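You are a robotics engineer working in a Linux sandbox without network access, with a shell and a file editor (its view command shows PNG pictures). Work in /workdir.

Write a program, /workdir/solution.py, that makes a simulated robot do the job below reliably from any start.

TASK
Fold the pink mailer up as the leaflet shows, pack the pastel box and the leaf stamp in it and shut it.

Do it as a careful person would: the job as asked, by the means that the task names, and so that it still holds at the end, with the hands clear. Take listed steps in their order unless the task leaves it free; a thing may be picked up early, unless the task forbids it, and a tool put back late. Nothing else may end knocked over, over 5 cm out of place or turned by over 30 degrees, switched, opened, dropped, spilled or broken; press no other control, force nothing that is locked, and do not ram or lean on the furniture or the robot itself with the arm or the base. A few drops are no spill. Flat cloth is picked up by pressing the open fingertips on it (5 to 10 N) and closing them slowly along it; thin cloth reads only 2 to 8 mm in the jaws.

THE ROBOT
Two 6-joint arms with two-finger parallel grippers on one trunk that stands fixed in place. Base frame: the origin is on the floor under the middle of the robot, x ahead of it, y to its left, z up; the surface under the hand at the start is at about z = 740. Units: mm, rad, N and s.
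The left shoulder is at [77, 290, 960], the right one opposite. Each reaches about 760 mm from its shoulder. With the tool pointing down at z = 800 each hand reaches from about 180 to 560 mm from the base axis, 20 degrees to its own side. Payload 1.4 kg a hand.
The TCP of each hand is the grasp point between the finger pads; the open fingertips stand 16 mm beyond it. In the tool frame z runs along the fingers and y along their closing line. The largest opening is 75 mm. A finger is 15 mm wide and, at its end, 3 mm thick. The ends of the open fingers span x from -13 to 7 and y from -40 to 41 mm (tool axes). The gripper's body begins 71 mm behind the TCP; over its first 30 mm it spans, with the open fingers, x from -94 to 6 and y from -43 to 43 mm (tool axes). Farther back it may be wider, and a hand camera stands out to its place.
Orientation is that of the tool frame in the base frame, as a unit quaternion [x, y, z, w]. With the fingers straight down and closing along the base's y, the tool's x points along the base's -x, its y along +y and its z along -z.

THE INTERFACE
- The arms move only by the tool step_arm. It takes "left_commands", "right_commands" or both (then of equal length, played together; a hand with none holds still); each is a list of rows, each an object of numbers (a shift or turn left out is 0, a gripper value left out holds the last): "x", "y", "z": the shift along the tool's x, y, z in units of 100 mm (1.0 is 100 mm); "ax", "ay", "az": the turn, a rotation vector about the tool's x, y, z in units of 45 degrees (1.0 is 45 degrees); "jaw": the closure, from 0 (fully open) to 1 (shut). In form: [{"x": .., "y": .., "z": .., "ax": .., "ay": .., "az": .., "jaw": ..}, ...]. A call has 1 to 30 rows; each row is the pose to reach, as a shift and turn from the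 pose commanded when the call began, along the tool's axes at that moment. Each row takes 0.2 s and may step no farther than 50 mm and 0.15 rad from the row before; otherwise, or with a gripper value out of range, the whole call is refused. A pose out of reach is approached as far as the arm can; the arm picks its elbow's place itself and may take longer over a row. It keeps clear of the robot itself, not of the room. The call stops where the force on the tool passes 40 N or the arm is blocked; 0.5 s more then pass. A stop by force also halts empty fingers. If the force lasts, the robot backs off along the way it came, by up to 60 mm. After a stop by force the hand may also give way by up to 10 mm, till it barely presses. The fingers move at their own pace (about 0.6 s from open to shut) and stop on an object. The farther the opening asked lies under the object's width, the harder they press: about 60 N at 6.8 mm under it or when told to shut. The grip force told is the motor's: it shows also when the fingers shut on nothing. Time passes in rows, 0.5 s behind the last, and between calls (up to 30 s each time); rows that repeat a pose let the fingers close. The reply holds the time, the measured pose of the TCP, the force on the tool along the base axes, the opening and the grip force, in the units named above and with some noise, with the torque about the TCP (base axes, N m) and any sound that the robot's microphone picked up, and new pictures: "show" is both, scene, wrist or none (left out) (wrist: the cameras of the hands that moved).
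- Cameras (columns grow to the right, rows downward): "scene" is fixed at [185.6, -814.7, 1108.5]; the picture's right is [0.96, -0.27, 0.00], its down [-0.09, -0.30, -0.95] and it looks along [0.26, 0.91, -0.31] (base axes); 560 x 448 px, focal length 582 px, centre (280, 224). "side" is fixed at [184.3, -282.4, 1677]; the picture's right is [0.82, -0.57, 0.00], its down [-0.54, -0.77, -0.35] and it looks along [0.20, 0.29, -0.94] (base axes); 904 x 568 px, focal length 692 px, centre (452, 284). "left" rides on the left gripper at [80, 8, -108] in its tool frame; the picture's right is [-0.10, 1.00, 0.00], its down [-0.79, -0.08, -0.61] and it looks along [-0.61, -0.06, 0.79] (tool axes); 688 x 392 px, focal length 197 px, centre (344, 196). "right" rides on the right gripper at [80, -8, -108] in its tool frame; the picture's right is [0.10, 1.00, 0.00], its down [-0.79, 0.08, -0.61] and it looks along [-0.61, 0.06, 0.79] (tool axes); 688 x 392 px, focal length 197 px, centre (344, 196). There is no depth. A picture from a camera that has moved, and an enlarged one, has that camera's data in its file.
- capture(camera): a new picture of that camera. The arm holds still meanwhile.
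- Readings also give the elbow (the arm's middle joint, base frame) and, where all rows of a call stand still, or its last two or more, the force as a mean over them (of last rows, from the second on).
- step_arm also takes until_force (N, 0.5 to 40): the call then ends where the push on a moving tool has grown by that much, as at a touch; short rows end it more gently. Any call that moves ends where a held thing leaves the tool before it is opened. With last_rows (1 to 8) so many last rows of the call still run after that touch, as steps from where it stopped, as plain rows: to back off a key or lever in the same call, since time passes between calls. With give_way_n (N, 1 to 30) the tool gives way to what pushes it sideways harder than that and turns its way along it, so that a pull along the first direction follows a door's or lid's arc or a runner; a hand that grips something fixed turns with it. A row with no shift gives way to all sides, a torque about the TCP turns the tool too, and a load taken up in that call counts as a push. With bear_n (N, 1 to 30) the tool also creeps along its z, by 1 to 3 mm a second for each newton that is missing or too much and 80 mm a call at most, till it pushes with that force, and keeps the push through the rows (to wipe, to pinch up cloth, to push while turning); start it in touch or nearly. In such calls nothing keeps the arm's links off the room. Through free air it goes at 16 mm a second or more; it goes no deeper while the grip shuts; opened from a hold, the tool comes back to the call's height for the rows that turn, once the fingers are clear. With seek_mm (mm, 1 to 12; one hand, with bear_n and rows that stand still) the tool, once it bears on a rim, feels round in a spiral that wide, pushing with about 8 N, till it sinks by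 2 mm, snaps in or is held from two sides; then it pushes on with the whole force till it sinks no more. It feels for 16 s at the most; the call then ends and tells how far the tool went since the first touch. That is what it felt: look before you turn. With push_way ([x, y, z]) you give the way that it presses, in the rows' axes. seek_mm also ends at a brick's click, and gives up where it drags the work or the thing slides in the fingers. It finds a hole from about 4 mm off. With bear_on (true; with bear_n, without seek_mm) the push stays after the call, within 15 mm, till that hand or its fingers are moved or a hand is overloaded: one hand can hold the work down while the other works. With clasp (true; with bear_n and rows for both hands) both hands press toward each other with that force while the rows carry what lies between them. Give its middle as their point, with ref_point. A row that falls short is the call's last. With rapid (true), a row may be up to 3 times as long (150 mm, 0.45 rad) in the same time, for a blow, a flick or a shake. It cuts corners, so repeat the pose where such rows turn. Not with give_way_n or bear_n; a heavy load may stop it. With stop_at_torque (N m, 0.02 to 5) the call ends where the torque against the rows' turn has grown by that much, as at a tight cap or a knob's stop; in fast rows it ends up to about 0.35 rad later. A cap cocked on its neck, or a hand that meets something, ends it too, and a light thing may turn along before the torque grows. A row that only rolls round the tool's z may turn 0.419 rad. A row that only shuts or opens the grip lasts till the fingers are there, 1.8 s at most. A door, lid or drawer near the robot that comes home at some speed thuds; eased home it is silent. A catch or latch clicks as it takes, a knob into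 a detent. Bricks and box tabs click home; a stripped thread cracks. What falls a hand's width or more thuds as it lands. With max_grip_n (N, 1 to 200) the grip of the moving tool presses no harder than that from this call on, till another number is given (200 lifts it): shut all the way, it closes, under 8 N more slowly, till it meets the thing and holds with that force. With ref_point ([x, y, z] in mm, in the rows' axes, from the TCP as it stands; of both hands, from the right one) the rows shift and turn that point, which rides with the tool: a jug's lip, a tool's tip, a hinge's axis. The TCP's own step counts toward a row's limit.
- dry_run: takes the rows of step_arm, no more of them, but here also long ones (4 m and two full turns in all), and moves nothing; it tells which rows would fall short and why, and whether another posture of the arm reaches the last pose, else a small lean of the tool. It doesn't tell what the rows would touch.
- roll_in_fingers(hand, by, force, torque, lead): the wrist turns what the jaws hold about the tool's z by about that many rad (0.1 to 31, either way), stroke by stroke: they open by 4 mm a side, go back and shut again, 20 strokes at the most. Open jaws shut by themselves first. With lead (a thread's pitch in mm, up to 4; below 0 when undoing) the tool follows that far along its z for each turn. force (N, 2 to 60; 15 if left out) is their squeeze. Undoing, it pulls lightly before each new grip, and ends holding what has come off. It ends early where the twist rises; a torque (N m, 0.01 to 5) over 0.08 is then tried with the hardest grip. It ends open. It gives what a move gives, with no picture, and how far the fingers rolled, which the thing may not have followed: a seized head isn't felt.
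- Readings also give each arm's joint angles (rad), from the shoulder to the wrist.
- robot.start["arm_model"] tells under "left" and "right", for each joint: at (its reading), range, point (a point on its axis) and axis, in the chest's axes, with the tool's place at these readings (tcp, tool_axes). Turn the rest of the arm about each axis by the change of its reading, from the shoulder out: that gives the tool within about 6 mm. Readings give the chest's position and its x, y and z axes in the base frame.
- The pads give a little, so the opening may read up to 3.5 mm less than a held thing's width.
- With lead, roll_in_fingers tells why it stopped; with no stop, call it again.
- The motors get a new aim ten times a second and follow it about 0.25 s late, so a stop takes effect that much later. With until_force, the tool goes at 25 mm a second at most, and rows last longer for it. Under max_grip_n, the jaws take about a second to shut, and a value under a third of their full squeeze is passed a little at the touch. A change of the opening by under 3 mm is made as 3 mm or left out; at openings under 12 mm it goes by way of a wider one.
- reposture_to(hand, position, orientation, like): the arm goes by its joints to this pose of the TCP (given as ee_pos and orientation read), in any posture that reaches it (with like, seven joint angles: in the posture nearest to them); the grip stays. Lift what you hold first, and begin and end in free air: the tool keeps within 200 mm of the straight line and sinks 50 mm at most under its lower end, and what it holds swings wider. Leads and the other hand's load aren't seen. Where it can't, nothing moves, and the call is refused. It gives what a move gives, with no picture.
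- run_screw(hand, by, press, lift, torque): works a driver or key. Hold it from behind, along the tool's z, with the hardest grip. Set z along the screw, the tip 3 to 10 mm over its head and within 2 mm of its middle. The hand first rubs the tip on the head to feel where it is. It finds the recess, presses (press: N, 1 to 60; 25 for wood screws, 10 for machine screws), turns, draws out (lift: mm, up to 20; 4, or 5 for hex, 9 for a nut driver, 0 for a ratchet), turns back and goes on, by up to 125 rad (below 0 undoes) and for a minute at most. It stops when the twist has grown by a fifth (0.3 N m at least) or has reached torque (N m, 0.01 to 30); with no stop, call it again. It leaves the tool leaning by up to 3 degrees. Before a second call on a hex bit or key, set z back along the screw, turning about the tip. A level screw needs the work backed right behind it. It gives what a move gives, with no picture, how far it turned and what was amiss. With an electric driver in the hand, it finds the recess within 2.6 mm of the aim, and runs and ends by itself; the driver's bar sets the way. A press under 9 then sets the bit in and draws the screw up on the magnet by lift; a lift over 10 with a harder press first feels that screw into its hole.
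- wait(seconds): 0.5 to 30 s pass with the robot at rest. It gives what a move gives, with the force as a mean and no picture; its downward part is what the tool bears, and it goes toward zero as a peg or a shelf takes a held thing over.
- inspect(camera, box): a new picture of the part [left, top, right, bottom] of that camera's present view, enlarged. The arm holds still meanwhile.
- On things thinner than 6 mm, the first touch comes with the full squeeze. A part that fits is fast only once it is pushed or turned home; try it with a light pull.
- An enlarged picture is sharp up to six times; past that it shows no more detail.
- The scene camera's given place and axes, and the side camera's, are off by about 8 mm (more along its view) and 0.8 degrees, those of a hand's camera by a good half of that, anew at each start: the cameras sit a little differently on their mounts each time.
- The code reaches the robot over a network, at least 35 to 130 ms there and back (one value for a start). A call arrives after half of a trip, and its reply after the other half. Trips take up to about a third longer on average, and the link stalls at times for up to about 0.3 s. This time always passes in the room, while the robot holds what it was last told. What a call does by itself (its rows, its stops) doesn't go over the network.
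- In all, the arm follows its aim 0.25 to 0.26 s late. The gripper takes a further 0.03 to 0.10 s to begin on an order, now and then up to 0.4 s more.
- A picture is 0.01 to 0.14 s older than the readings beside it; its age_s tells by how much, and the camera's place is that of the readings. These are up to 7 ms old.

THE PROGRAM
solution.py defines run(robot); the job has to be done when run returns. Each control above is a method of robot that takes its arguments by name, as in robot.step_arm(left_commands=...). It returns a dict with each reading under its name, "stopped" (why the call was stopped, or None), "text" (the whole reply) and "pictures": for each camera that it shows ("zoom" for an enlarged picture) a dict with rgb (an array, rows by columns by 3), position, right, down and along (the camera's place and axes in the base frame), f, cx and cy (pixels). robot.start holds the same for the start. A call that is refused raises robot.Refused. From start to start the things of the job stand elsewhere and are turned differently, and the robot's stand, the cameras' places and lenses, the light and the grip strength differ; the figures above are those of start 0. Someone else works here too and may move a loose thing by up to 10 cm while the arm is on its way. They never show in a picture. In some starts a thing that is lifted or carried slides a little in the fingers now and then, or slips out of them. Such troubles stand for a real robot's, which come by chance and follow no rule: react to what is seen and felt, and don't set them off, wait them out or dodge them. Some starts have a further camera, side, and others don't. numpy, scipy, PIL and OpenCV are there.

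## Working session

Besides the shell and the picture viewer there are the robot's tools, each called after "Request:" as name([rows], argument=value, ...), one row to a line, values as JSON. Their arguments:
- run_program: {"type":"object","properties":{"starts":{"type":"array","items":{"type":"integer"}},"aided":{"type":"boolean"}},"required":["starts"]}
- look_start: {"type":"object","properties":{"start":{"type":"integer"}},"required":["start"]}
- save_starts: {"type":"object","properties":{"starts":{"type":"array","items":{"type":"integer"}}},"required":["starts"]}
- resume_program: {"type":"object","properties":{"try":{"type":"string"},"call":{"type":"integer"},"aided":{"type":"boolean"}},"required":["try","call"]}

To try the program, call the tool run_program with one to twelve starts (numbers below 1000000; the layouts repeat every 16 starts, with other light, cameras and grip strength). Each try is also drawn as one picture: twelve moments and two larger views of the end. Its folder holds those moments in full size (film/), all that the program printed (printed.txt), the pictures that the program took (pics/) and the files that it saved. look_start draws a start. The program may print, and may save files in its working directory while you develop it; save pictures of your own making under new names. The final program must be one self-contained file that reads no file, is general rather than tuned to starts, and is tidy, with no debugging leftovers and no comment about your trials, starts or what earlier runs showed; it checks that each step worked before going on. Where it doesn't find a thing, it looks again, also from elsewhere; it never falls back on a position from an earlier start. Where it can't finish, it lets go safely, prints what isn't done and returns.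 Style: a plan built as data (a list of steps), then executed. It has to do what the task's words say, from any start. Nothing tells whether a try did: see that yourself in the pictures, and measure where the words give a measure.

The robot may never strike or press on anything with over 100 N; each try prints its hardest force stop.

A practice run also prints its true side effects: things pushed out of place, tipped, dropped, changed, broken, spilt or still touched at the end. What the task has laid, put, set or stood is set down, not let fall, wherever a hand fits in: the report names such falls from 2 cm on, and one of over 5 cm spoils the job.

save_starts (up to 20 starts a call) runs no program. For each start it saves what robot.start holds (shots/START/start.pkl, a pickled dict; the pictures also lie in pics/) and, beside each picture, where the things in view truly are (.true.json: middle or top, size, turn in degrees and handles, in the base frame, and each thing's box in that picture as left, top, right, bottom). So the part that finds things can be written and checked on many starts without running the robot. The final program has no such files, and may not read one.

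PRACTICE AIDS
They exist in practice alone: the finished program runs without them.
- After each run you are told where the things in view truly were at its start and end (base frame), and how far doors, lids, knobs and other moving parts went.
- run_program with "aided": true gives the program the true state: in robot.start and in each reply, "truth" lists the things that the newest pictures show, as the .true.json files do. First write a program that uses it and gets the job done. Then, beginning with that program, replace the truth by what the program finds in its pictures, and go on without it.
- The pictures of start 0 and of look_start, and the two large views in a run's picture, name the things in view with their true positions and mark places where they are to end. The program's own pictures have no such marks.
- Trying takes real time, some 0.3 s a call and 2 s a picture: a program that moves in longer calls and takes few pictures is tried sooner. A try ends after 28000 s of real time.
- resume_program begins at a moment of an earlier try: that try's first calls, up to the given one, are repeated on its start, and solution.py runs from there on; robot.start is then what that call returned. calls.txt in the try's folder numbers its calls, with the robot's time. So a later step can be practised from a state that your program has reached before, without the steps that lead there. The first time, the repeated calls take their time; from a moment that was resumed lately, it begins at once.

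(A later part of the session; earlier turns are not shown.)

```bash
cd /workdir; cat dev/j_fold.py
```

```text
# ----------------------------------------------------------------------------------------------
# Holding and moving the mailer
# ----------------------------------------------------------------------------------------------
FRONT, BACK, TUCK = -51.6, 51.6, 212.2      # the creases, along u on the flat blank
INNER, STRIP_END, RIM_HEIGHT = 156.1, 215.7, 66.5


def hold_strip(job, name):
    """Press the mailer down by its flat side strip."""
    b, s = job.box, SIDE[name]
    job.go(name, Aim(b.at(-5, s * 160, 80), b.turned(s * 90, 0, -s * 22), 68), Aim(b.at(-5, s * 141, 20)),
           Aim(b.at(-5, s * 141, 6)), Aim(push=-22 * UP), speed=25)


def hold_floor(job, name):
    """Press the mailer down from inside."""
    b, s = job.box, SIDE[name]
    job.go(name, Aim(b.at(-25, s * 190, 120), b.turned(-s * 90, 14, -s * 27), 22), Aim(b.at(-16, s * 48, 100)),
           Aim(b.at(2, s * 33, 20)), Aim(b.at(5, s * 33, 8)), Aim(push=-16 * UP), speed=25)


def hold_rim(job, name):
    """Press the mailer down by the top of a finished side wall."""
    b, s = job.box, SIDE[name]
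    top = b.at(12, s * 85.5, RIM_HEIGHT)
    job.go(name, Aim(top + b.way(0, s * 50, 35), b.turned(0, 8, -s * 45), 0), Aim(top + 7 * UP),
           Aim(top, push=-4 * UP), Aim(push=-18 * UP), speed=20)
    if np.linalg.norm(job.rig.miss(name)) > 14:
        raise Trouble("the hand has missed the side wall")


def grip_front(job, name, beside=44, height=42, tilt=42, push=0):
    """Take the front wall by its faces; the outer finger stands it up if it leans outwards."""
    b, s = job.box, SIDE[name]
    R, p = b.turned(-s * 90, 0, -s * tilt), b.at(FRONT, s * beside, height)
    lean = max(61 * math.cos(b.folds["front"] * DEG), 0)
    wide = p - b.way(lean / 2, 0, 0)
    over = wide - R[:, 2] * (80 - height) / -R[2, 2]
    job.go(name, Aim(over + b.way(-10, s * 60, 25), R, 26 + lean), Aim(over), Aim(wide), speed=25)
    job.go(name, Aim(p, gap=26), Aim(gap=CARD, shut=True), Aim(), Aim(), Aim(push=-push * UP),
           speed=8, hold=2, max_grip_n=40)
    if not 1 < job.arms[name].width < 7:
        raise Trouble("the front wall is not in the fingers")
    return job.arms[name].aim


def stands_right(job, within=(10, 15, 5)):
    return (np.abs(job.box.pose - workplaces(job)[0]) < within).all()


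def slide_blank(job):
    """Slide the flat blank to its workplace under a fingertip of each hand."""
    start, goal = job.box.pose, workplaces(job)[0]
    boxes = [Mailer(start + t * (goal - start)) for t in np.linspace(0, 1, 6)]
    tracks = {}
    for name, s in SIDE.items():
        R = attitude(-s * 80, 0, -s * 20)

        def ease(spot):
            points = [b.at(spot[0], s * spot[1], CARD) for b in boxes]
            return min(min(job.arms[name].room(p, R), 0.2, (p[0] - 205) / 200) for p in points) - 2e-4 * abs(spot[0])
        u, v = max([(0, 119), (30, 119), (-30, 119), (0, 185), (82, 108), (-82, 108), (160, 100)], key=ease)
        tracks[name] = [b.at(u, s * v, CARD + tip_depth(R)) for b in boxes]
        job.go(name, Aim(tracks[name][0] + 90 * UP, R, 0), Aim(tracks[name][0] + 8 * UP))
    job.rig.move({n: [Aim(track[0]), Aim(push=-5 * UP)] for n, track in tracks.items()}, speed=5)
    job.rig.move({n: [Aim(p, push=2 * unit(p - q) - 5 * UP) for q, p in zip(track, track[1:])]
                  for n, track in tracks.items()}, speed=8, hold=2)
    job.rig.move({n: [Aim(push=ZERO), Aim(track[-1] + 30 * UP)] for n, track in tracks.items()}, speed=10)
    job.box = boxes[-1]


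def drag_mailer(job):
    """Draw the mailer to its workplace by the front wall."""
    b = job.box
    held = grip_front(job, "left", height=42 if b.folds["left front ear"] > 30 else 25)
    goal = workplaces(job)[0] - (24 * math.cos(b.folds["front"] * DEG), 0, 0)     # the wall will spring back
    boxes = [Mailer(b.pose + t * (goal - b.pose), b.folds) for t in (0.33, 0.67, 1)]
    job.go("left", *[Aim(m.at(*b.local(held.p)), m.axes @ b.axes.T @ held.R) for m in boxes], speed=10, hold=2)
    job.box = boxes[-1]


# ----------------------------------------------------------------------------------------------
# Folding. Card springs back, so each crease is folded well beyond its angle and held there.
# ----------------------------------------------------------------------------------------------
def pushing(box, panel, u, v, under, R, force):
    """Shut fingertips `under` mm off a panel's outer face, pushing it the way it folds."""
    return Aim(box.at(u, v, -under, panel), R, 0.0, box.way(0, 0, force, panel), 0)


def swung(aim, point, axis, angle, share=1.0):
    """An aim swung round an axis through a point; the tool turns by a share of that angle."""
    return Aim(point + rot(axis * angle * DEG) @ (aim.p - point), rot(axis * share * angle * DEG) @ aim.R)


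def raise_front(job):
    """One finger pins the floor behind the crease, the other takes the wall's edge, and the hand
    leans over. Each round leaves the wall higher, till the jaws close on its faces."""
    b, arm = job.box, job.arms["left"]
    pin = b.at(FRONT + 8, 48, CARD)

    def leaning(angle):
        return b.axes @ ry(angle * DEG) @ attitude(-90, 0, -0.8 * max(angle, 0))
    job.go("left", Aim(pin + 90 * UP, leaning(0), 75, finger=1), Aim(pin + 6 * UP))
    for _ in range(5):
        job.rig.settle("left")
        job.go("left", Aim(pin, leaning(-3)), Aim(push=-11 * UP), speed=5)
        job.go("left", Aim(gap=69, shut=True), hold=6, max_grip_n=7)
        job.go("left", Aim(push=-17 * UP), Aim(pin, leaning(20), arm.width), speed=5, max_grip_n=11)
        upright = arm.width < 12
        job.go("left", Aim(pin, leaning(35 if upright else 42), arm.width), speed=5, max_grip_n=40 if upright else 11)
        job.rig.wait(4)
        upright = arm.width < 12
        job.go("left", Aim(gap=75, shut=False), Aim(push=ZERO), Aim(pin + b.way(2, 0, 5), leaning(0)),
               speed=8, max_grip_n=200)
        if upright:
            break


def raise_back(job):
    """Pin the back wall down and swing the floor up by the front wall, which creases the back one."""
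    b, axis = job.box, job.box.way(0, 1, 0)
    held = grip_front(job, "left", beside=50, height=8, tilt=35)
    job.go("right", Aim(b.at(85, -70, 70), b.turned(90, -5, 36), 0), Aim(b.at(76, -50, 11), b.turned(90, -17, 36)),
           Aim(b.at(74, -50, 6), push=-16 * UP), speed=25)

    def lifted(*angles):
        return [swung(held, b.at(BACK, 0, CARD / 2), axis, a, 0.12) for a in angles]
    job.go("left", *lifted(15, 30, 45, 60, 75, 90, 105), speed=10)
    job.rig.wait(7)
    job.go("left", *lifted(90, 75, 62), speed=10)
    job.go("right", Aim(push=ZERO), Aim(b.at(100, -110, 70), b.turned(70, 0, 45)),
           Aim(b.at(90, -220, 120), b.turned(0, 8, 55)))
    job.go("left", *lifted(45, 30, 15, 0), Aim(push=-8 * UP), speed=10)
    job.go("left", *[swung(held, b.at(FRONT, 0, CARD / 2), axis, a) for a in (20, 35, 44)], speed=6, hold=12)
    job.go("left", swung(held, b.at(FRONT, 0, CARD / 2), axis, -20), speed=8)


def set_back(job):
    """Reach under the lid, and push the back wall over as far as its ears let it go."""
    b = job.box
    table = table_of((45, 70, 85, 100, 112, 122, 145), (155, 155, 150, 115, 70, 46, 44), (22, 12, 7, 6, 6, 5, 3),
                     (8, 0, -5, -5, 0, 0, 0), (66, 62, 58, 52, 46, 42, 30), (0.5, 1, 1.2, 1.6, 2.5, 4, 4))

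    def at(angle, share=1.0, out=0):
        along, under, ahead, tilt, force = table(angle)
        return pushing(b.folded({"back": angle}), "back", BACK + along, -45 - out, under,
                       b.turned(0, ahead, tilt), force * share)

    def low(angle, force, out=0):
        return pushing(b.folded({"back": angle}), "back", BACK + 46, -45 - out, 6, b.turned(0, -5, 45), force)
    first = min(b.folds["back"], 45)
    hold_strip(job, "left")
    job.go("right", at(first, 0, 125), at(first, 0), speed=20)
    job.go("right", *[at(angle) for angle in (58, 70, 85, 100, 112, 122, 132)], speed=10)
    job.go("right", Aim(at(145).p, at(145).R, push=b.way(-4, 0, -13)), speed=4)
    job.rig.wait(9)
    job.go("right", at(135), at(122, 0.6), low(100, 1), low(85, 0), low(68, 0), low(68, 0, 130), speed=14)


def set_front(job):
    """Push the front wall over as far as its ears let it go."""
    b = job.box
    table = table_of((40, 90, 120, 145), (6, 3, 3, 3), (12, 10, 16, 20), (0, 3, 4, 4))

    def at(angle, share=1.0):
        under, ahead, force = table(angle)
        return pushing(b.folded({"front": angle}), "front", FRONT - 44, -50, under,
                       b.turned(90, ahead, 18), force * share)
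    first = at(min(b.folds["front"] - 15, 40), 0)
    hold_strip(job, "left")
    job.go("right", Aim(first.p + b.way(-10, -30, 80), first.R), first, speed=25)
    job.go("right", *[at(angle) for angle in (60, 75, 90, 110, 130)], speed=8)
    job.go("right", Aim(at(145).p, at(145).R, push=b.way(6, 0, -17)), speed=4)
    job.rig.wait(9)
    job.go("right", at(135), at(120, 0.6), at(100, 0.2), at(85, 0), at(65, 0), speed=14)


def fold_ears(job, name):
    """Sweep the two ears of one side round, nearly flat against their walls."""
    b, s = job.box, SIDE[name]
    angles = (-25, 15, 55, 90, 125, 155)
    tables = {"back": table_of(angles, (10, 10, 15, 45, 65, 78), (-8, -6, 12, 20, 20, 25), (42, 42, 46, 40, 32, 24)),
              "front": table_of(angles, (60, 60, 60, 60, 70, 78), (28, 26, 18, 10, 0, -8), (15, 20, 30, 33, 28, 22))}
    hold_strip(job, OTHER[name])
    for wall, u in (("back", BACK + 13), ("front", FRONT - 13)):
        ear = f"{name} {wall} ear"

        def at(angle, force=1.3):
            roll, ahead, tilt = tables[wall](angle)
            return pushing(b.folded({ear: angle}), ear, u, s * 123, 5, b.turned(s * roll, ahead, -s * tilt), force)
        if b.folds[ear] < 75:
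            first, last = at(min(b.folds[ear], 0) - 20, 0), at(75, 0)
            job.go(name, Aim(first.p + b.way(-15, s * 65, 50), first.R, 0), Aim(first.p + b.way(0, s * 35, 5)), first)
            job.go(name, *[at(angle) for angle in (-10, 15, 35, 55, 75, 90, 110, 125, 140, 155)], speed=8, hold=12)
            job.go(name, at(125, 0), at(100, 0), last, Aim(last.p + b.way(0, s * 70, 60)), speed=14)


def square_walls(job):
    """Push the front and back walls upright again, so that the ears lie low enough to be covered."""
    b = job.box

    def front(angle, force):
        return pushing(b.folded({"front": angle}), "front", FRONT - 45, 65, 4, b.turned(70, 8, -25), force)

    def back(angle, force, out=0):
        return pushing(b.folded({"back": angle}), "back", BACK + 50, 55 + out, 6, b.turned(0, -5, -45), force)
    hold_strip(job, "right")
    job.go("left", Aim(back(60, 0, 120).p + 40 * UP, back(60, 0).R), back(60, 0, 70), back(60, 0), speed=20)
    job.go("left", back(78, 1), back(94, 4), speed=6, hold=10)
    job.go("left", back(80, 0), back(62, 0), back(62, 0, 80), Aim(b.at(0, 190, 100)), speed=20)
    first = front(50, 0)
    job.go("left", Aim(first.p + b.way(0, 90, 50), first.R), Aim(first.p + b.way(0, 40, 0)), first, speed=20)
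    job.go("left", front(75, 1), front(94, 4), speed=6, hold=10)
    job.go("left", front(80, 0), first, Aim(first.p + b.way(0, 110, 50)), speed=20)


def lift_strip(job, name):
    """Raise a flat side strip by the friction of one pad on its edge, so that it stays off the table."""
    b, s, wall = job.box, SIDE[name], name + " inner wall"
    R = b.turned(0, 6, -s * 12)

    def edge(angle, out=0, force=4):
        m = b.folded({name + " outer wall": angle, name + " wall top": 0, wall: 0})
        return Aim(m.at(-24, s * (STRIP_END + out), 1, wall), push=m.way(0, -s * force, min(angle / 5, 1), wall))
    p = edge(0, 10).p
    job.go(name, Aim(p + 80 * UP, R, 60, finger=s), Aim(p + 10 * UP))
    job.go(name, Aim(p - UP, push=-4 * UP), speed=5)
    job.go(name, Aim(edge(0).p - UP, push=edge(0).push - 3 * UP), speed=3, hold=2)
    job.go(name, *[edge(angle) for angle in (5, 15, 28, 42)], speed=5, hold=12)
    job.go(name, edge(25, 0, 1), edge(15, 20, 0), speed=10)


def rolling(box, name, outer, rolled, u, along, under, R, force):
    """Fingertips on a side strip whose inner wall is rolled by that angle from its outer wall."""
    top = np.interp(rolled, (0, 30, 60, 90, 120, 160, 180), (0, 15, 42, 65, 78, 79, 75))
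    m = box.folded({name + " outer wall": outer, name + " wall top": top, name + " inner wall": rolled - top})
    return pushing(m, name + " inner wall", u, SIDE[name] * (INNER + along), under, R, force)


def bend_strip(job, name):
    """Reach under a raised side strip, stand its outer wall up and bend its inner wall level."""
    def at(outer, rolled, along, tilt, force=1.0, under=2.5):
        return rolling(job.box, name, outer, rolled, -16, along, under, job.box.turned(0, 20, -SIDE[name] * tilt), force)
    first = at(0, 0, 85, 52, 0, -8)
    job.go(name, Aim(first.p + 20 * UP, first.R, 0, ZERO, 0), first, at(0, 0, 48, 52, 0, -8), speed=10)
    job.go(name, at(25, 10, 45, 52), at(50, 15, 42, 50), at(75, 15, 36, 45), at(89, 25, 30, 45, 1.5),
           at(89, 58, 25, 42, 2.5), at(90, 88, 22, 40, 4), speed=8)


def clasp_strip(job, name):
    """Stand a bent strip that has sprung back up again, with one finger outside it and one on top."""
    b, s, wall = job.box, SIDE[name], name + " outer wall"
    R = b.turned(0, 22, -s * 39)

    def outside(angle, force, under=1):
        m = b.folded({wall: angle})
        return Aim(m.at(-16, s * 116, -under, wall), R, 75, m.way(0, 0, force, wall), s)
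    first = outside(b.folds[wall], 0, 9)
    job.go(name, replace(first, p=first.p - 60 * R[:, 2]), first, speed=15)
    job.go(name, *[outside(angle, 4) for angle in np.linspace(b.folds[wall], 90, 4)], speed=4)
    job.go(name, Aim(gap=55), Aim(gap=45), Aim(gap=36, push=b.way(0, -s, -4)), speed=3, hold=2)


def roll_wall(job, name, rolled):
    """The far hand takes the inner wall over and rolls it down, against the near hand outside."""
    b, s, far = job.box, SIDE[name], OTHER[name]

    def at(angle, along=48, force=2.4, u=-6):
        return rolling(b, name, 90, angle, u, along, 2.5, b.turned(s * 8, 32, s * 30), force)
    first = at(rolled - 17, 50, 0, -10)
    job.go(far, Aim(push=ZERO), Aim(job.arms[far].aim.p + b.way(-15, -s * 9, 55)),
           Aim(b.at(-22, -s * 40, 100), first.R, 0), Aim(first.p + 15 * UP))
    job.go(far, first, at(rolled, 49, 2, -10), speed=5)
    job.go(name, Aim(push=ZERO, finger=0), Aim(b.at(-14, s * 64, 76)),
           Aim(b.at(-14, s * 100, 78), b.turned(0, 20, -s * 48), 0), Aim(b.at(-10, s * 100, 50)),
           Aim(b.at(-8, s * 92, 45), push=b.way(0, -s * 1.5, 0)), speed=8)
    job.go(far, at(max(rolled, 122)), at(140), *[replace(at(angle, 46), gap=22, finger=s) for angle in (145, 156)],
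           speed=6)


def seat_wall(job, name):
    """The far hand stands one finger on the floor and opens, which pushes the inner wall home against
    the near hand. That one then presses the wall's top till the tab clicks into its slot."""
    b, s, far = job.box, SIDE[name], OTHER[name]
    top, foot, clicks = b.at(-32, s * 77, RIM_HEIGHT), b.at(1, s * 43, 5.5), job.rig.clicks

    def spread(gap):
        job.go(far, *[Aim(foot, gap=g) for g in np.arange(gap, job.arms[far].aim.gap, -3.5)[::-1] for _ in range(2)],
               speed=3, hold=1, max_grip_n=36)

    def squeeze(force, down):
        job.rig.move({far: Aim(push=b.way(0, s * force, -down)), name: Aim(push=b.way(0, -s * force, 0))}, speed=4)
    job.go(far, Aim(foot + 3 * UP, finger=-s), Aim(foot, push=b.way(0, s, -6)), Aim(push=-16 * UP), speed=4, hold=1)
    job.go(name, Aim(b.at(-6, s * 92, 28)), speed=6)
    squeeze(11, 16)
    spread(50)
    squeeze(0, 19)
    job.go(name, Aim(b.at(-12, s * 101, 50)), Aim(b.at(-24, s * 100, 75)),
           Aim(top + 7 * UP, b.turned(0, 11, -s * 58)), speed=10)
    for gap, beside in ((55, 0), (60, 3), (None, -2)):
        job.go(name, Aim(top + b.way(0, s * beside, 0), push=-4 * UP), Aim(push=-25 * UP), speed=3, hold=2)
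        job.go(far, Aim(gap=job.arms[far].width - 7), speed=3, hold=5, max_grip_n=3)
        if job.rig.clicks > clicks or not gap:
            break
        job.go(name, Aim(push=ZERO), Aim(top + 8 * UP), speed=10)
        spread(gap)
    job.go(far, Aim(foot, gap=12), Aim(push=ZERO), Aim(gap=0, finger=0), Aim(b.at(-22, s * 12, 50)),
           Aim(b.at(-25, -s * 40, 100)), speed=15, max_grip_n=200)


def fold_side(job, name):
    clicks = job.rig.clicks
    outer, top, inner = (job.box.folds[f"{name} {part}"] for part in ("outer wall", "wall top", "inner wall"))
    sprung = outer < 78 and top + inner > 55
    try:
        if outer < 78:
            hold_floor(job, OTHER[name])
            if outer < 11:
                lift_strip(job, name)
            (clasp_strip if sprung else bend_strip)(job, name)
        roll_wall(job, name, 132 if sprung else 105)
        seat_wall(job, name)
    finally:
        if job.rig.clicks > clicks:
            job.latched.add(name)


def fold_wing(job, name):
    """Sweep a wing round, nearly flat against the lid, which gives way a little meanwhile."""
    b, s, wing = job.box, SIDE[name], name + " wing"
    table = table_of((-25, 15, 55, 90, 125, 170), (0, 6, 8, 4, -1, -4), (117, 117, 118, 117, 116, 115),
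                     (8, 6, 4, 4, 4, 4), (28, 28, 28, 30, 40, 58), (18, 20, 22, 25, 34, 42), (66, 63, 60, 56, 48, 36))

    def at(angle, force=2.3):
        give, v, under, roll, ahead, tilt = table(angle)
        m = b.folded({wing: angle, "lid": b.folds["lid"] + give * min(force, 1)})
        return pushing(m, wing, 152, s * v, under, b.turned(s * roll, ahead, -s * tilt), force)
    grip_front(job, OTHER[name], push=8)
    first, last = at(-25, 0), at(75, 0)
    job.go(name, Aim(first.p + b.way(0, s * 70, 30), first.R, 0), first)
    job.go(name, *[at(angle) for angle in (-5, 15, 35, 55, 75, 90, 110, 125, 140, 155, 168)], speed=8, hold=14)
    job.go(name, at(140, 0), at(120, 0), at(100, 0), last, Aim(last.p + b.way(0, s * 70, 30)), speed=14)


def fold_tuck(job):
    """Take the tuck flap by its faces and curl it over, swinging the lid back to make room."""
    b, slant = job.box, 40 * DEG

    def at(lid, tuck, along=24):
        m = b.folded({"lid": lid, "tuck": tuck})
        z, y = m.way(-math.cos(slant), math.sin(slant), 0, "tuck"), m.way(0, 0, 1, "tuck")
        return Aim(m.at(TUCK + along, -10, CARD / 2, "tuck"), np.c_[np.cross(y, z), y, z])
    grip_front(job, "left", push=8)
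    now = b.folds["lid"], b.folds["tuck"]
    job.go("right", Aim(b.at(20, -170, 240), at(*now).R, 44), at(*now, 75), at(*now))
    job.go("right", Aim(gap=CARD, shut=True), hold=4, max_grip_n=40)
    if not 1 < job.arms["right"].width < 7:
        raise Trouble("the tuck flap is not in the fingers")
    curl = [(-13, 17), (-25, 35), (-35, 52), (-45, 70), (-53, 87), (-60, 105), (-63, 122), (-65, 140)]
    job.go("right", *[at(lid, tuck) for lid, tuck in curl if tuck > now[1]], speed=10)
    job.rig.wait(4)
    job.go("right", at(-58, 118), at(-45, 95), at(-30, 80), at(-15, 75), speed=12)
    job.go("right", Aim(gap=36, shut=False), Aim(), at(-15, 75, 85), Aim(b.at(-40, -160, 200), b.turned(-20, 15, 30)),
           speed=25, max_grip_n=200)


def shut_lid(job):
    """One finger brings the lid down; the other bends the tuck flap in behind the front wall."""
    b, v = job.box, 35

    def axes(angle):
        return b.axes @ ry(-angle * DEG) @ attitude(90, 0, 12)

    def behind(lid, angle, back, force=1.6, gap=75):
        m, under = b.folded({"lid": lid}), 0.5 + max(0, back * math.sin((angle - lid) * DEG))
        return Aim(m.at(TUCK - back, v, -under, "lid"), axes(angle), gap, m.way(0, 0, force, "lid"), -1)

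    def pinch(lid, tuck, back, down):
        m = b.folded({"lid": lid, "tuck": tuck})
        p = m.at(TUCK - back, v, -0.5, "lid")
        span = (p - m.at(TUCK + down, v, -0.5, "tuck")) @ b.axes
        push = m.way(0, 0, 2.3, "lid") + m.way(0, 0, np.clip((tuck - b.folds["tuck"]) / 3, 0, 4), "tuck")
        return Aim(p, axes(math.degrees(math.atan2(span[2], span[0]))), np.linalg.norm(span), push, -1)
    hold_rim(job, "left")
    first = behind(b.folds["lid"] - 5, 8, 22, 0)
    job.go("right", Aim(first.p + b.way(-40, -160, 50), first.R, 75, finger=-1), Aim(first.p + 45 * UP), first, speed=25)
    job.go("right", *[behind(lid, 8, 22) for lid in np.linspace(b.folds["lid"], 15, 4)[1:]], speed=8)
    job.go("right", behind(30, 4, 20), behind(47, -2, 18), pinch(47, b.folds["tuck"] - 4, 20, 34), speed=6, hold=2)
    job.go("right", pinch(47, 95, 22, 31), pinch(47, 110, 23, 30), pinch(47, 122, 24, 30), speed=4, hold=1)
    job.go("right", pinch(58, 118, 24, 30), pinch(66, 112, 24, 29), pinch(72, 107, 24, 28), speed=4, hold=1)
    job.go("right", behind(73, 25, 24, 3, 50), behind(82, 15, 24, 4, 55), behind(90, 8, 24, 6, 55), speed=4, hold=3)
    job.go("right", Aim(push=ZERO), Aim(b.at(-26, v, 110)), Aim(b.at(-40, -150, 130)), speed=20)
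```

```bash
cd /workdir; cat dev/k_plan.py dev/z_dev.py build.py lg; cat tools/dry.py
```

```text
# ----------------------------------------------------------------------------------------------
# The plan
# ----------------------------------------------------------------------------------------------
@dataclass
class Step:
    what: str
    do: object              # does it, given the job
    done: object            # tells whether it is done, given the job
    expected: dict = None   # the folds that it should leave
    choices: tuple = ()     # the folds that it may leave instead
    needs: tuple = ()       # steps that are done before each try, unless they hold already
    tries: int = 3


def between(hinge, low, high, step=10):
    return [{hinge: angle} for angle in range(low, high + 1, step)]


def folded(least, *hinges):
    return lambda job: all(job.box.folds[hinge] >= least for hinge in hinges)


ROOM = Step("make room", make_room, has_room)
SLIDE = Step("square the flat mailer up", slide_blank, partial(stands_right, within=(7, 20, 6)), needs=(ROOM,), tries=5)
DRAG = Step("draw the mailer to its workplace", drag_mailer, stands_right, choices=(between("front", 40, 90),))


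def ears_step(name):
    ears = [f"{name} {wall} ear" for wall in ("front", "back")]
    return Step(f"fold the {name} ears in", partial(fold_ears, name=name), folded(75, *ears), dict.fromkeys(ears, 87),
                (*[between(ear, -30, 105, 15) for ear in ears], between("front", 70, 90), between("back", 70, 90)),
                (DRAG,))


def side_step(name):
    hinges = [f"{name} {part}" for part in ("outer wall", "wall top", "inner wall")]
    states = [dict(zip(hinges, angles)) for angles in (
        (0, 0, 0), (7, 0, 0), (14, 1, 1), (25, 5, 5), (45, 5, 5), (45, 20, 10), (45, 40, 10), (45, 40, 35),
        (45, 50, 60), (55, 55, 57), (90, 77, 94), (90, 78, 102), (90, 91, 89))]
    return Step(f"roll the {name} side wall over its ears", partial(fold_side, name=name),
                lambda job: name in job.latched and job.box.folds[hinges[0]] > 78, states[-1],
                (states, between("front", 70, 90), between("back", 70, 90)), (DRAG, ROOM), tries=5)


def wing_step(name):
    return Step(f"fold the {name} wing", partial(fold_wing, name=name), folded(85, name + " wing"),
                {name + " wing": 95}, (between(name + " wing", -15, 105, 15), between("lid", -20, 20)), (DRAG,))


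PLAN = [
    Step("calibrate on the flat mailer", calibrate, calibrated),
    Step("calibrate at the workplace", calibrate, calibrated, needs=(ROOM, SLIDE)),
    Step("raise the front wall", raise_front, folded(55, "front"), {"front": 65}, (between("front", 0, 90),),
         (replace(SLIDE, done=partial(stands_right, within=(20, 30, 12))),)),
    Step("raise the back wall", raise_back, folded(33, "back"), {"back": 43},
         (between("back", 0, 60), between("front", 10, 90)), (ROOM, DRAG)),
    Step("set the back wall upright", set_back, folded(78, "back"), {"back": 88},
         (between("back", 30, 100), between("lid", -10, 30), *[between(f"{name} back ear", -30, 0) for name in SIDE]),
         (DRAG,)),
    Step("set the front wall upright", set_front, folded(78, "front"), {"front": 86},
         (between("front", 30, 100), between("back", 70, 100), *[between(f"{name} front ear", -20, 0) for name in SIDE]),
         (DRAG,)),
    ears_step("right"),
    ears_step("left"),
    Step("square the front and back walls", square_walls, folded(84.5, "front", "back"), {"front": 88, "back": 88},
         (between("front", 70, 90), between("back", 70, 90)), (DRAG,), tries=2),
    side_step("left"),
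    side_step("right"),
    wing_step("left"),
    wing_step("right"),
    Step("fold the tuck flap", fold_tuck, folded(60, "tuck"), {"tuck": 74, "lid": -24},
         (between("lid", -40, 10), between("tuck", 0, 90, 15)), (DRAG,)),
    *[Step(f"pack the {what}", partial(pack, what=what), partial(packed, what=what), needs=(DRAG,), tries=4)
      for what in SIZES],
    Step("shut the lid", shut_lid, folded(85, "lid"), {"lid": 91, "tuck": 88},
         (between("lid", -30, 90), between("tuck", 60, 105, 15)), (DRAG,)),
]


def carry_out(job, step):
    """Do a step, look at the result, and try again while it isn't done."""
    for _ in range(step.tries):
        for need in step.needs:
            if not need.done(job):
                carry_out(job, need)
        try:
            step.do(job)
        except Trouble as trouble:
            print(f"{step.what}: {trouble}")
            job.recover()
        if calibrated(job):
            job.look(step.expected, step.choices)
        if step.done(job):
            return
    raise Trouble(f"could not {step.what}")


def run(robot):
    job = Job(robot)
    for k, step in enumerate(PLAN):
        try:
            carry_out(job, step)
        except Trouble as trouble:
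            print(f"Stopped, as {trouble}. Not done: " + "; ".join(later.what for later in PLAN[k:]) + ".")
            with suppress(Trouble):
                job.recover()
            return
    print("The mailer is folded, packed and shut.")


# ======== development harness ========
import pickle, time, os, sys, traceback, base64, zlib, io
from PIL import Image
np.set_printoptions(precision=1, suppress=True, linewidth=220)
LOG = open("log.txt", "w")
class D: n=0; truth={}; seen={}; job=None; k=0; off=None; last=None; things={}; pics=[]
T0=time.time()
def log(*w): print(f'[{D.n}]'+(f'{time.time()-T0:.0f}s' if w[0]=='STEP' else ''), *[round(x, 2) if isinstance(x, float) else x for x in w], file=LOG, flush=True)
def ints(x): return ','.join(f'{v:.0f}' for v in x).replace('-0','0')
def short(n): return {'front':'F','back':'B','lid':'L','tuck':'T'}.get(n) or n[0]+{'front ear':'fe','back ear':'be','outer wall':'o','wall top':'t','inner wall':'i','wing':'w'}[n.split(' ',1)[1]]
def absorb(r):
    for t in r.get('truth') or []:
        n=t['name']
        if 'now' in t and n.startswith('pink mailer '): D.truth[n[12:].replace('lid wing','wing').replace(' flap','').replace('front wall','front').replace('back wall','back')]=t['now']
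        elif n=='pink mailer': D.truth['M']=vec(*t['centre'][:2],(t['yaw']+180)%180-90,t['tilt'])
        elif n in SIZES: D.truth[n]=vec(*t['centre'],t['yaw']%180,t.get('tilt',0))
def changes():
    out=[]
    for k,v in D.truth.items():
        if isinstance(v,np.ndarray):
            if np.abs(v-D.seen.get(k,0)).max()>1.5: out.insert(0,k[0].upper()+ints(v)); D.seen[k]=v
        elif abs(v-D.seen.get(k,0))>1.5: out.append(f'{short(k)}={v:.0f}'); D.seen[k]=v
    return ' '.join(out)
_call=Rig.call
def call(self, control, **a):
    D.n+=1
    try: r=_call(self,control,**a)
    except Trouble as e: log('REFUSED',e); raise
    absorb(r)
    odd=[l for l in r.get('text','').split('\n') if not l.startswith(('t:','left_','right_','chest','truth')) and 'joints allow' not in l]
    odd=[l for l in odd if not l.startswith('stops so far')]
    if odd and control in ('step_arm','reposture_to','wait'): log('TEXT',' / '.join(odd)[:400])
    return r
Rig.call=call
_move=Rig.move
def move(self,paths,*a,**k):
    f=sys._getframe(1)
    if f.f_code.co_name=='go': f=f.f_back
    try: return _move(self,paths,*a,**k)
    finally:
        b=D.job.box or Mailer((0,0,0)); w=[]
        for n in (SIDE if f.f_code.co_name in BOTH else paths):
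            a=self.arms[n]; p,R=a.tip(); w+=['|',n[0].upper(),ints(b.local(p+R[:,1]*a.aim.finger*a.width/2)),'m',ints(self.miss(n)@b.axes),'f',ints(a.felt()@b.axes)]+([f'w{a.width:.1f}'] if a.width>0.5 else [])+([f'F{np.linalg.norm(a.force):.0f}'] if np.linalg.norm(a.force)>17 else [])
        c=changes()
        if c or f.f_code.co_name not in ('park','survey','stand_aside'): log(' ',f.f_code.co_name,f.f_lineno-f.f_code.co_firstlineno,c,*w)
        for cam in SNAP.get(f.f_code.co_name,()): snap(D.job,f.f_code.co_name+str(f.f_lineno-f.f_code.co_firstlineno)+cam[0],cam)
SNAP={}; BOTH=set(); FIRST=0
Rig.move=move
def plain(p):
    b=io.BytesIO(); Image.fromarray(p.rgb).save(b,'PNG')
    return dict(png=b.getvalue(),position=p.p,right=p.R[:,0],down=p.R[:,1],along=p.R[:,2],f=p.f,cx=p.c[0]+.5,cy=p.c[1]+.5,camera=p.camera,cast=D.job.casts[p.camera])
_fit=fit_mailer
def fit_mailer(pictures,box,choices,reach):
    t=time.time(); r=_fit(pictures,box,choices,reach); T=D.truth
    pickle.dump(dict(pics=[plain(p) for p in pictures],box=(box.pose,box.folds),choices=choices,reach=reach,truth=dict(T),got=r and (r.pose,r.folds)),open(f'look_{D.n:03d}.pkl','wb'))
    if r is None: log('LOOK failed',reach); return r
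    if 'M' in T: log('LOOK',ints(r.pose),'err',np.round(r.pose-T['M'][:3],1),*[f'{short(k)}={T[k]:.0f}{v-T[k]:+.0f}' for k,v in r.folds.items() if k in T and (abs(v-T[k])>3 or any(k in c[0] for c in choices))],f'{time.time()-t:.0f}s')
    else: log('LOOK',ints(r.pose),*[f'{short(k)}={v:.0f}' for k,v in r.folds.items() if any(k in c[0] for c in choices)])
    return r
_find=find_thing
_print=find_by_print
def find_by_print(picture,near,face):
    r=_print(picture,near,face); T=D.truth.get(near.name)
    pickle.dump(dict(pics=[plain(picture)],name=near.name,z=near.z,near=near.pose,face=face,truth=T,got=r and r.pose),open(f'print_{D.n:03d}{near.name[0]}.pkl','wb'))
    log('FIND in',near.name,r and ints(r.pose),*(['err',np.round(r.pose[:2]-T[:2],1),round((r.pose[2]-T[3]+90)%180-90,1)] if r and T is not None else []))
    return r
def find_thing(name,pictures,near=None,reach=0.0):
    z=TABLE; r=_find(name,pictures,near,reach); T=D.truth.get(name)
    pickle.dump(dict(pics=[plain(p) for p in pictures],name=name,z=z,near=near,reach=reach,truth=T,got=r and r.pose),open(f'find_{D.n:03d}{name[0]}.pkl','wb'))
    log('FIND',name,r and ints(r.pose),*(['err',np.round(r.pose[:2]-T[:2],1),round((r.pose[2]-T[3]+90)%180-90,1)] if r and T is not None else []))
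    return r
_arms=fit_arms
def fit_arms(arms,pose,views,rays,touches):
    r=_arms(arms,pose,views,rays,touches); log('CAL',r[0],'rays',len(rays),'views',len(views),'misfit',np.percentile(r[1],[50,85,100])); return r
def save(job,tag):
    d=dict(job.__dict__); d['rig']={k:v for k,v in job.rig.__dict__.items() if k not in ('robot','reply','arms')}
    d['arms']={n:dict(a.__dict__,aim=astuple(a.aim)) for n,a in job.arms.items()}
    d['box']=job.box and (job.box.pose,job.box.folds); d['things']={n:t and (t.pose,t.z) for n,t in job.things.items()}
    pickle.dump((d,D.n,D.k,D.truth),open(f'st_{D.n:03d}_{tag}.pkl','wb'))
def load(robot,blob):
    d,D.n,D.k,D.truth=pickle.loads(zlib.decompress(base64.b64decode(blob)))
    job=Job.__new__(Job); job.__dict__.update(d); job.rig=Rig.__new__(Rig); job.rig.__dict__.update(d['rig']); job.rig.robot=robot
    job.arms=job.rig.arms={n:Arm(n) for n in SIDE}
    for n,a in d['arms'].items(): job.arms[n].__dict__.update(a,aim=Aim(*a['aim']))
    job.box=d['box'] and Mailer(*d['box']); job.things={n:t and Thing(n,*t) for n,t in d['things'].items()}
    return job
_out=carry_out
def carry_out(job,step): return _out(job,wrapped(step))
def wrapped(step):
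    def do(job):
        save(job,f'k{D.k}'); log('STEP',D.k,step.what)
        try: step.do(job)
        except Trouble as e: log('TROUBLE',e); raise
    return Step(**(step.__dict__|{'do':do}))
def snap(job,tag,camera='scene',half=170,at=(0,0,50)):
    if camera=='scene' and job.scene:
        P=job.picture('scene'); c=job.box.at(*at); x,y=P.project(c); q=half*P.f/np.linalg.norm(c-P.p); H,W=P.light.shape
        im=job.rig.call('inspect',camera='scene',box=[int(max(0,x-q)),int(max(0,y-q*H/W)),int(min(W,x+q)),int(min(H,y+q*H/W))])['pictures']['zoom']['rgb']
    elif camera in SIDE: im=job.rig.call('inspect',camera=camera,box=[204,70,484,280])['pictures']['zoom']['rgb']
    else: im=job.picture(camera).rgb
    Image.fromarray(im).save(f's{D.n:03d}_{tag}.jpg',quality=92)
def run(robot):
    job=D.job=load(robot,RESUME) if RESUME else Job(robot)
    absorb(robot.start); changes(); t0=time.time(); D.k=FIRST or D.k
    if not hasattr(job,'faces'): job.faces={}
    if not hasattr(job,'latched'): job.latched={n[:-4] for n in job.reached if n.endswith(' tab')}
    try:
        for D.k in range(D.k,min(STOP+1,len(PLAN))): carry_out(job,PLAN[D.k])
        D.k+=1; save(job,f'k{D.k}'); log('END ok',f'{time.time()-t0:.0f}s')
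    except Trouble as e:
        log('END FAILED',D.k,e)
        with suppress(Trouble): job.recover(); job.park()
    except Exception: log('END CRASH',traceback.format_exc()[-900:])
    log('FINAL',*[f'{short(k)}={v:.0f}' if not isinstance(v,np.ndarray) else k[0].upper()+ints(v) for k,v in D.truth.items()])
#!/usr/bin/env python3
"""build.py final | build.py STOP [state.pkl|-] [extra.py]"""
import sys,glob,base64,zlib
src=''.join(open(f).read() for f in sorted(glob.glob('/workdir/dev/[a-y]_*.py')))
if sys.argv[1]!='final':
    blob=repr(base64.b64encode(zlib.compress(open(sys.argv[2],'rb').read())).decode()) if len(sys.argv)>2 and sys.argv[2]!='-' else 'None'
    src+=open('/workdir/dev/z_dev.py').read()+f'\nSTOP={sys.argv[1]}\nRESUME={blob}\n'+(open(sys.argv[3]).read() if len(sys.argv)>3 else '')
open('/workdir/solution.py','w').write(src)
compile(src,'s','exec')
#!/bin/bash
# lg [grep pattern] [run prefix]
p=${2:-$(ls runs | sort | tail -1 | cut -c1-3)}
for d in runs/${p}*; do echo "== $d"; grep -E "${1:-.}" $d/log.txt | cut -c1-220 | sed -E 's/\[ +/[/g; s/  +/ /g'; done
"""dry.py steps(comma) : kinematic check of plan steps over mailer poses; prints the worst clearances per op line"""
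import os,sys,glob,types,numpy as np
sys.path.append('/workdir/tools'); from shape import *
from scipy.spatial import cKDTree
src=''.join(open(f).read() for f in sorted(glob.glob('/workdir/dev/[a-y]_*.py')))
M=types.ModuleType('sol'); sys.modules['sol']=M; exec(src,M.__dict__)
class Mock:
    Refused=KeyError
    def reply(s,**k):
        r=dict(stopped=None,text='')
        for n,a in s.job.arms.items():
            r[n+'_joint angles']=np.insert(a.wanted+a.way*M.PLAY,2,0); r[n+'_gripper_width']=a.aim.gap; r[n+'_ft_force']=-a.aim.push
        return r
    step_arm=reposture_to=wait=reply
def make(pose,folds):
    m=Mock(); job=M.Job.__new__(M.Job); m.job=job; g=job.rig=M.Rig.__new__(M.Rig); g.robot=m; g.clicks=0
    job.arms=g.arms={n:M.Arm(n) for n in M.SIDE}; job.box=M.Mailer(pose,folds); job.latched=set(); job.way_back={}; job.things={}
    for n,a in job.arms.items():
        s=a.side; a.aim=M.Aim(M.vec(max(pose[0],340)-25,pose[1]+s*200,870),M.attitude(0,8,-s*25),0.,M.ZERO,0,False); a.wanted=a.joints_for(a.aim.p,a.aim.R); a.sent=a.lead()[:2]
    g.take(m.reply()); return job
REC={n:[] for n in M.SIDE}; cmd=M.Arm.command; mv=M.Rig.move; W={}; EASE=[]
FR=[]
def reading(a,q):
    p,R=M.forward(a.side,a.wanted); J=[]
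    for e in np.eye(6):
        p2,R2=M.forward(a.side,a.wanted+1e-4*e); J.append(np.r_[(p2-p)/1000,M.rotvec(R2@R.T)]/1e-4)
    return np.linalg.solve(np.array(J),M.STIFFNESS*(q-a.wanted-a.way*M.PLAY))[:3]
def command(a,aim):
    r=cmd(a,aim); q=M.inverse(a.side,*r[:2]); FR.append((np.linalg.norm(reading(a,q)),a.name[0])); e=a.eased(aim); EASE.append((np.linalg.norm(M.rotvec(e.R@aim.R.T))/M.DEG,a.name[0]+str(a.margins(aim.middle(),aim.R).argmin()))); REC[a.name].append((e,a.wanted,a.wanted+M.strain(a.side,a.wanted,M.TCP_TO_TIP+M.vec(0,aim.finger*aim.gap/2,0),aim.push))); return r
M.Arm.command=command
def geo(n,aim,q):
    H=hand_points(aim.gap); return H,aim.middle()+H@aim.R.T,*arm_balls(M,M.SIDE[n],q)
def move(g,paths,*a,**k):
    f=sys._getframe(1)
    if f.f_code.co_name=='go': f=f.f_back
    tag=f'{CUR[0]} {f.f_code.co_name}:{f.f_lineno-f.f_code.co_firstlineno}'; w=W.setdefault(tag,{})
    def low(key,v,info=''):
        if v<w.get(key,(1e9,))[0]: w[key]=(v,info,tuple(CUR[1]))
    for n in REC: REC[n].clear()
    EASE.clear()
    try: r=mv(g,paths,*a,**k)
    except M.Trouble as e: low('room',-1,'fail'); raise
    low('force',-max(FR)[0],max(FR)[1]); FR.clear()
    N=max(map(len,REC.values())); low('ease',-max(EASE)[0],max(EASE)[1]); EASE.clear()
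    for i in sorted(set(range(0,N,2))|{N-1}):
        G={}
        for n in REC:
            aim,q,qs=REC[n][i] if REC[n] else (g.arms[n].aim,g.arms[n].wanted,0); G[n]=H,P,C,R=geo(n,aim,q)
            if REC[n]:
                low('beam',min(beam(P).min(),(beam(C)-R)[:3].min())); low('table',min(P[H[:,2]<-25,2].min()-740,(C[:,2]-R).min()-740))
                for key,x in (('room',q),('cmd',qs)):
                    mg=np.minimum(x-M.JOINT_LOW,M.JOINT_HIGH-x); mg[2]=min(mg[2],x[2]-.4); low(key,mg.min(),n[0]+str(mg.argmin()+1))
                far=CUR[1][0]+CUR[2]; low('leaf',((far+(P[:,2]-740)*0.5-P[:,0])*0.9).min())
                if f.f_code.co_name in ('park','hold_floor','hold_strip','grip_front','hold_rim','carry','pack','packed','hover_over','bend_strip','clasp_strip','roll_wall','seat_wall','square_walls','set_front'):
                    b=CUR[3] if f.f_code.co_name=='park' else JOB[0].box; keep=('lid','tuck','left wing','right wing')+(('front','back') if f.f_code.co_name in ('hold_floor','roll_wall','seat_wall') else ()) if f.f_code.co_name!='park' else list(M.PANELS)
                    skip=[k for k in M.PANELS if k not in keep]
                    for p,(d,k) in panel_gap(M,b,P[H[:,2]<-10],skip).items(): low('card',d,n[0]+' '+p)
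                    for p,(d,k) in panel_gap(M,b,C[:3],skip).items(): low('wristcard',d-50,n[0]+' '+p)
        (_,P,C,R),(_,P2,C2,R2)=G.values(); t,t2=cKDTree(P),cKDTree(P2)
        low('hands',min(t.query(P2)[0].min(),(t.query(C2)[0]-R2).min(),(t2.query(C)[0]-R).min(),(np.linalg.norm(C[:,None]-C2,axis=-1)-R[:,None]-R2).min()))
    return r
M.Rig.move=move
LIM=dict(room=0.0,cmd=-0.03,beam=12,table=8,hands=15,leaf=12,card=1,wristcard=5,ease=-5,force=-25)
M.workplaces=lambda job: [job.box.pose+(10,0,0)]
folds={}; want=[int(k) for k in sys.argv[1].split(',')]
for k,step in enumerate(M.PLAN):
    after=folds|(step.expected or {})
    if k in want:
        xs=eval(sys.argv[2]) if len(sys.argv)>2 else (318,445) if k<3 else (338,362) if k<5 else (368,388) if k<11 else (346,368,385)
        for x in xs:
            for y,t in ((15,5),(-15,5),(15,-5),(-15,-5)):
                job=make((x,y,t),folds); JOB=[job]; CUR=(k,(x,y,t),275 if k<5 else 200,M.Mailer((x,y,t),after))
                try: step.do(job); job.park()
                except M.Trouble as e: pass
    folds=after
for tag,w in W.items():
    bad=[f"{k}={v:.2f} {i}{p}" if k in('room','cmd') else f"{k}={v:.0f} {i}{p}" for k,(v,i,p) in w.items() if v<LIM[k]]
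    if bad: print(tag,'; '.join(bad).replace(', ',','))
```

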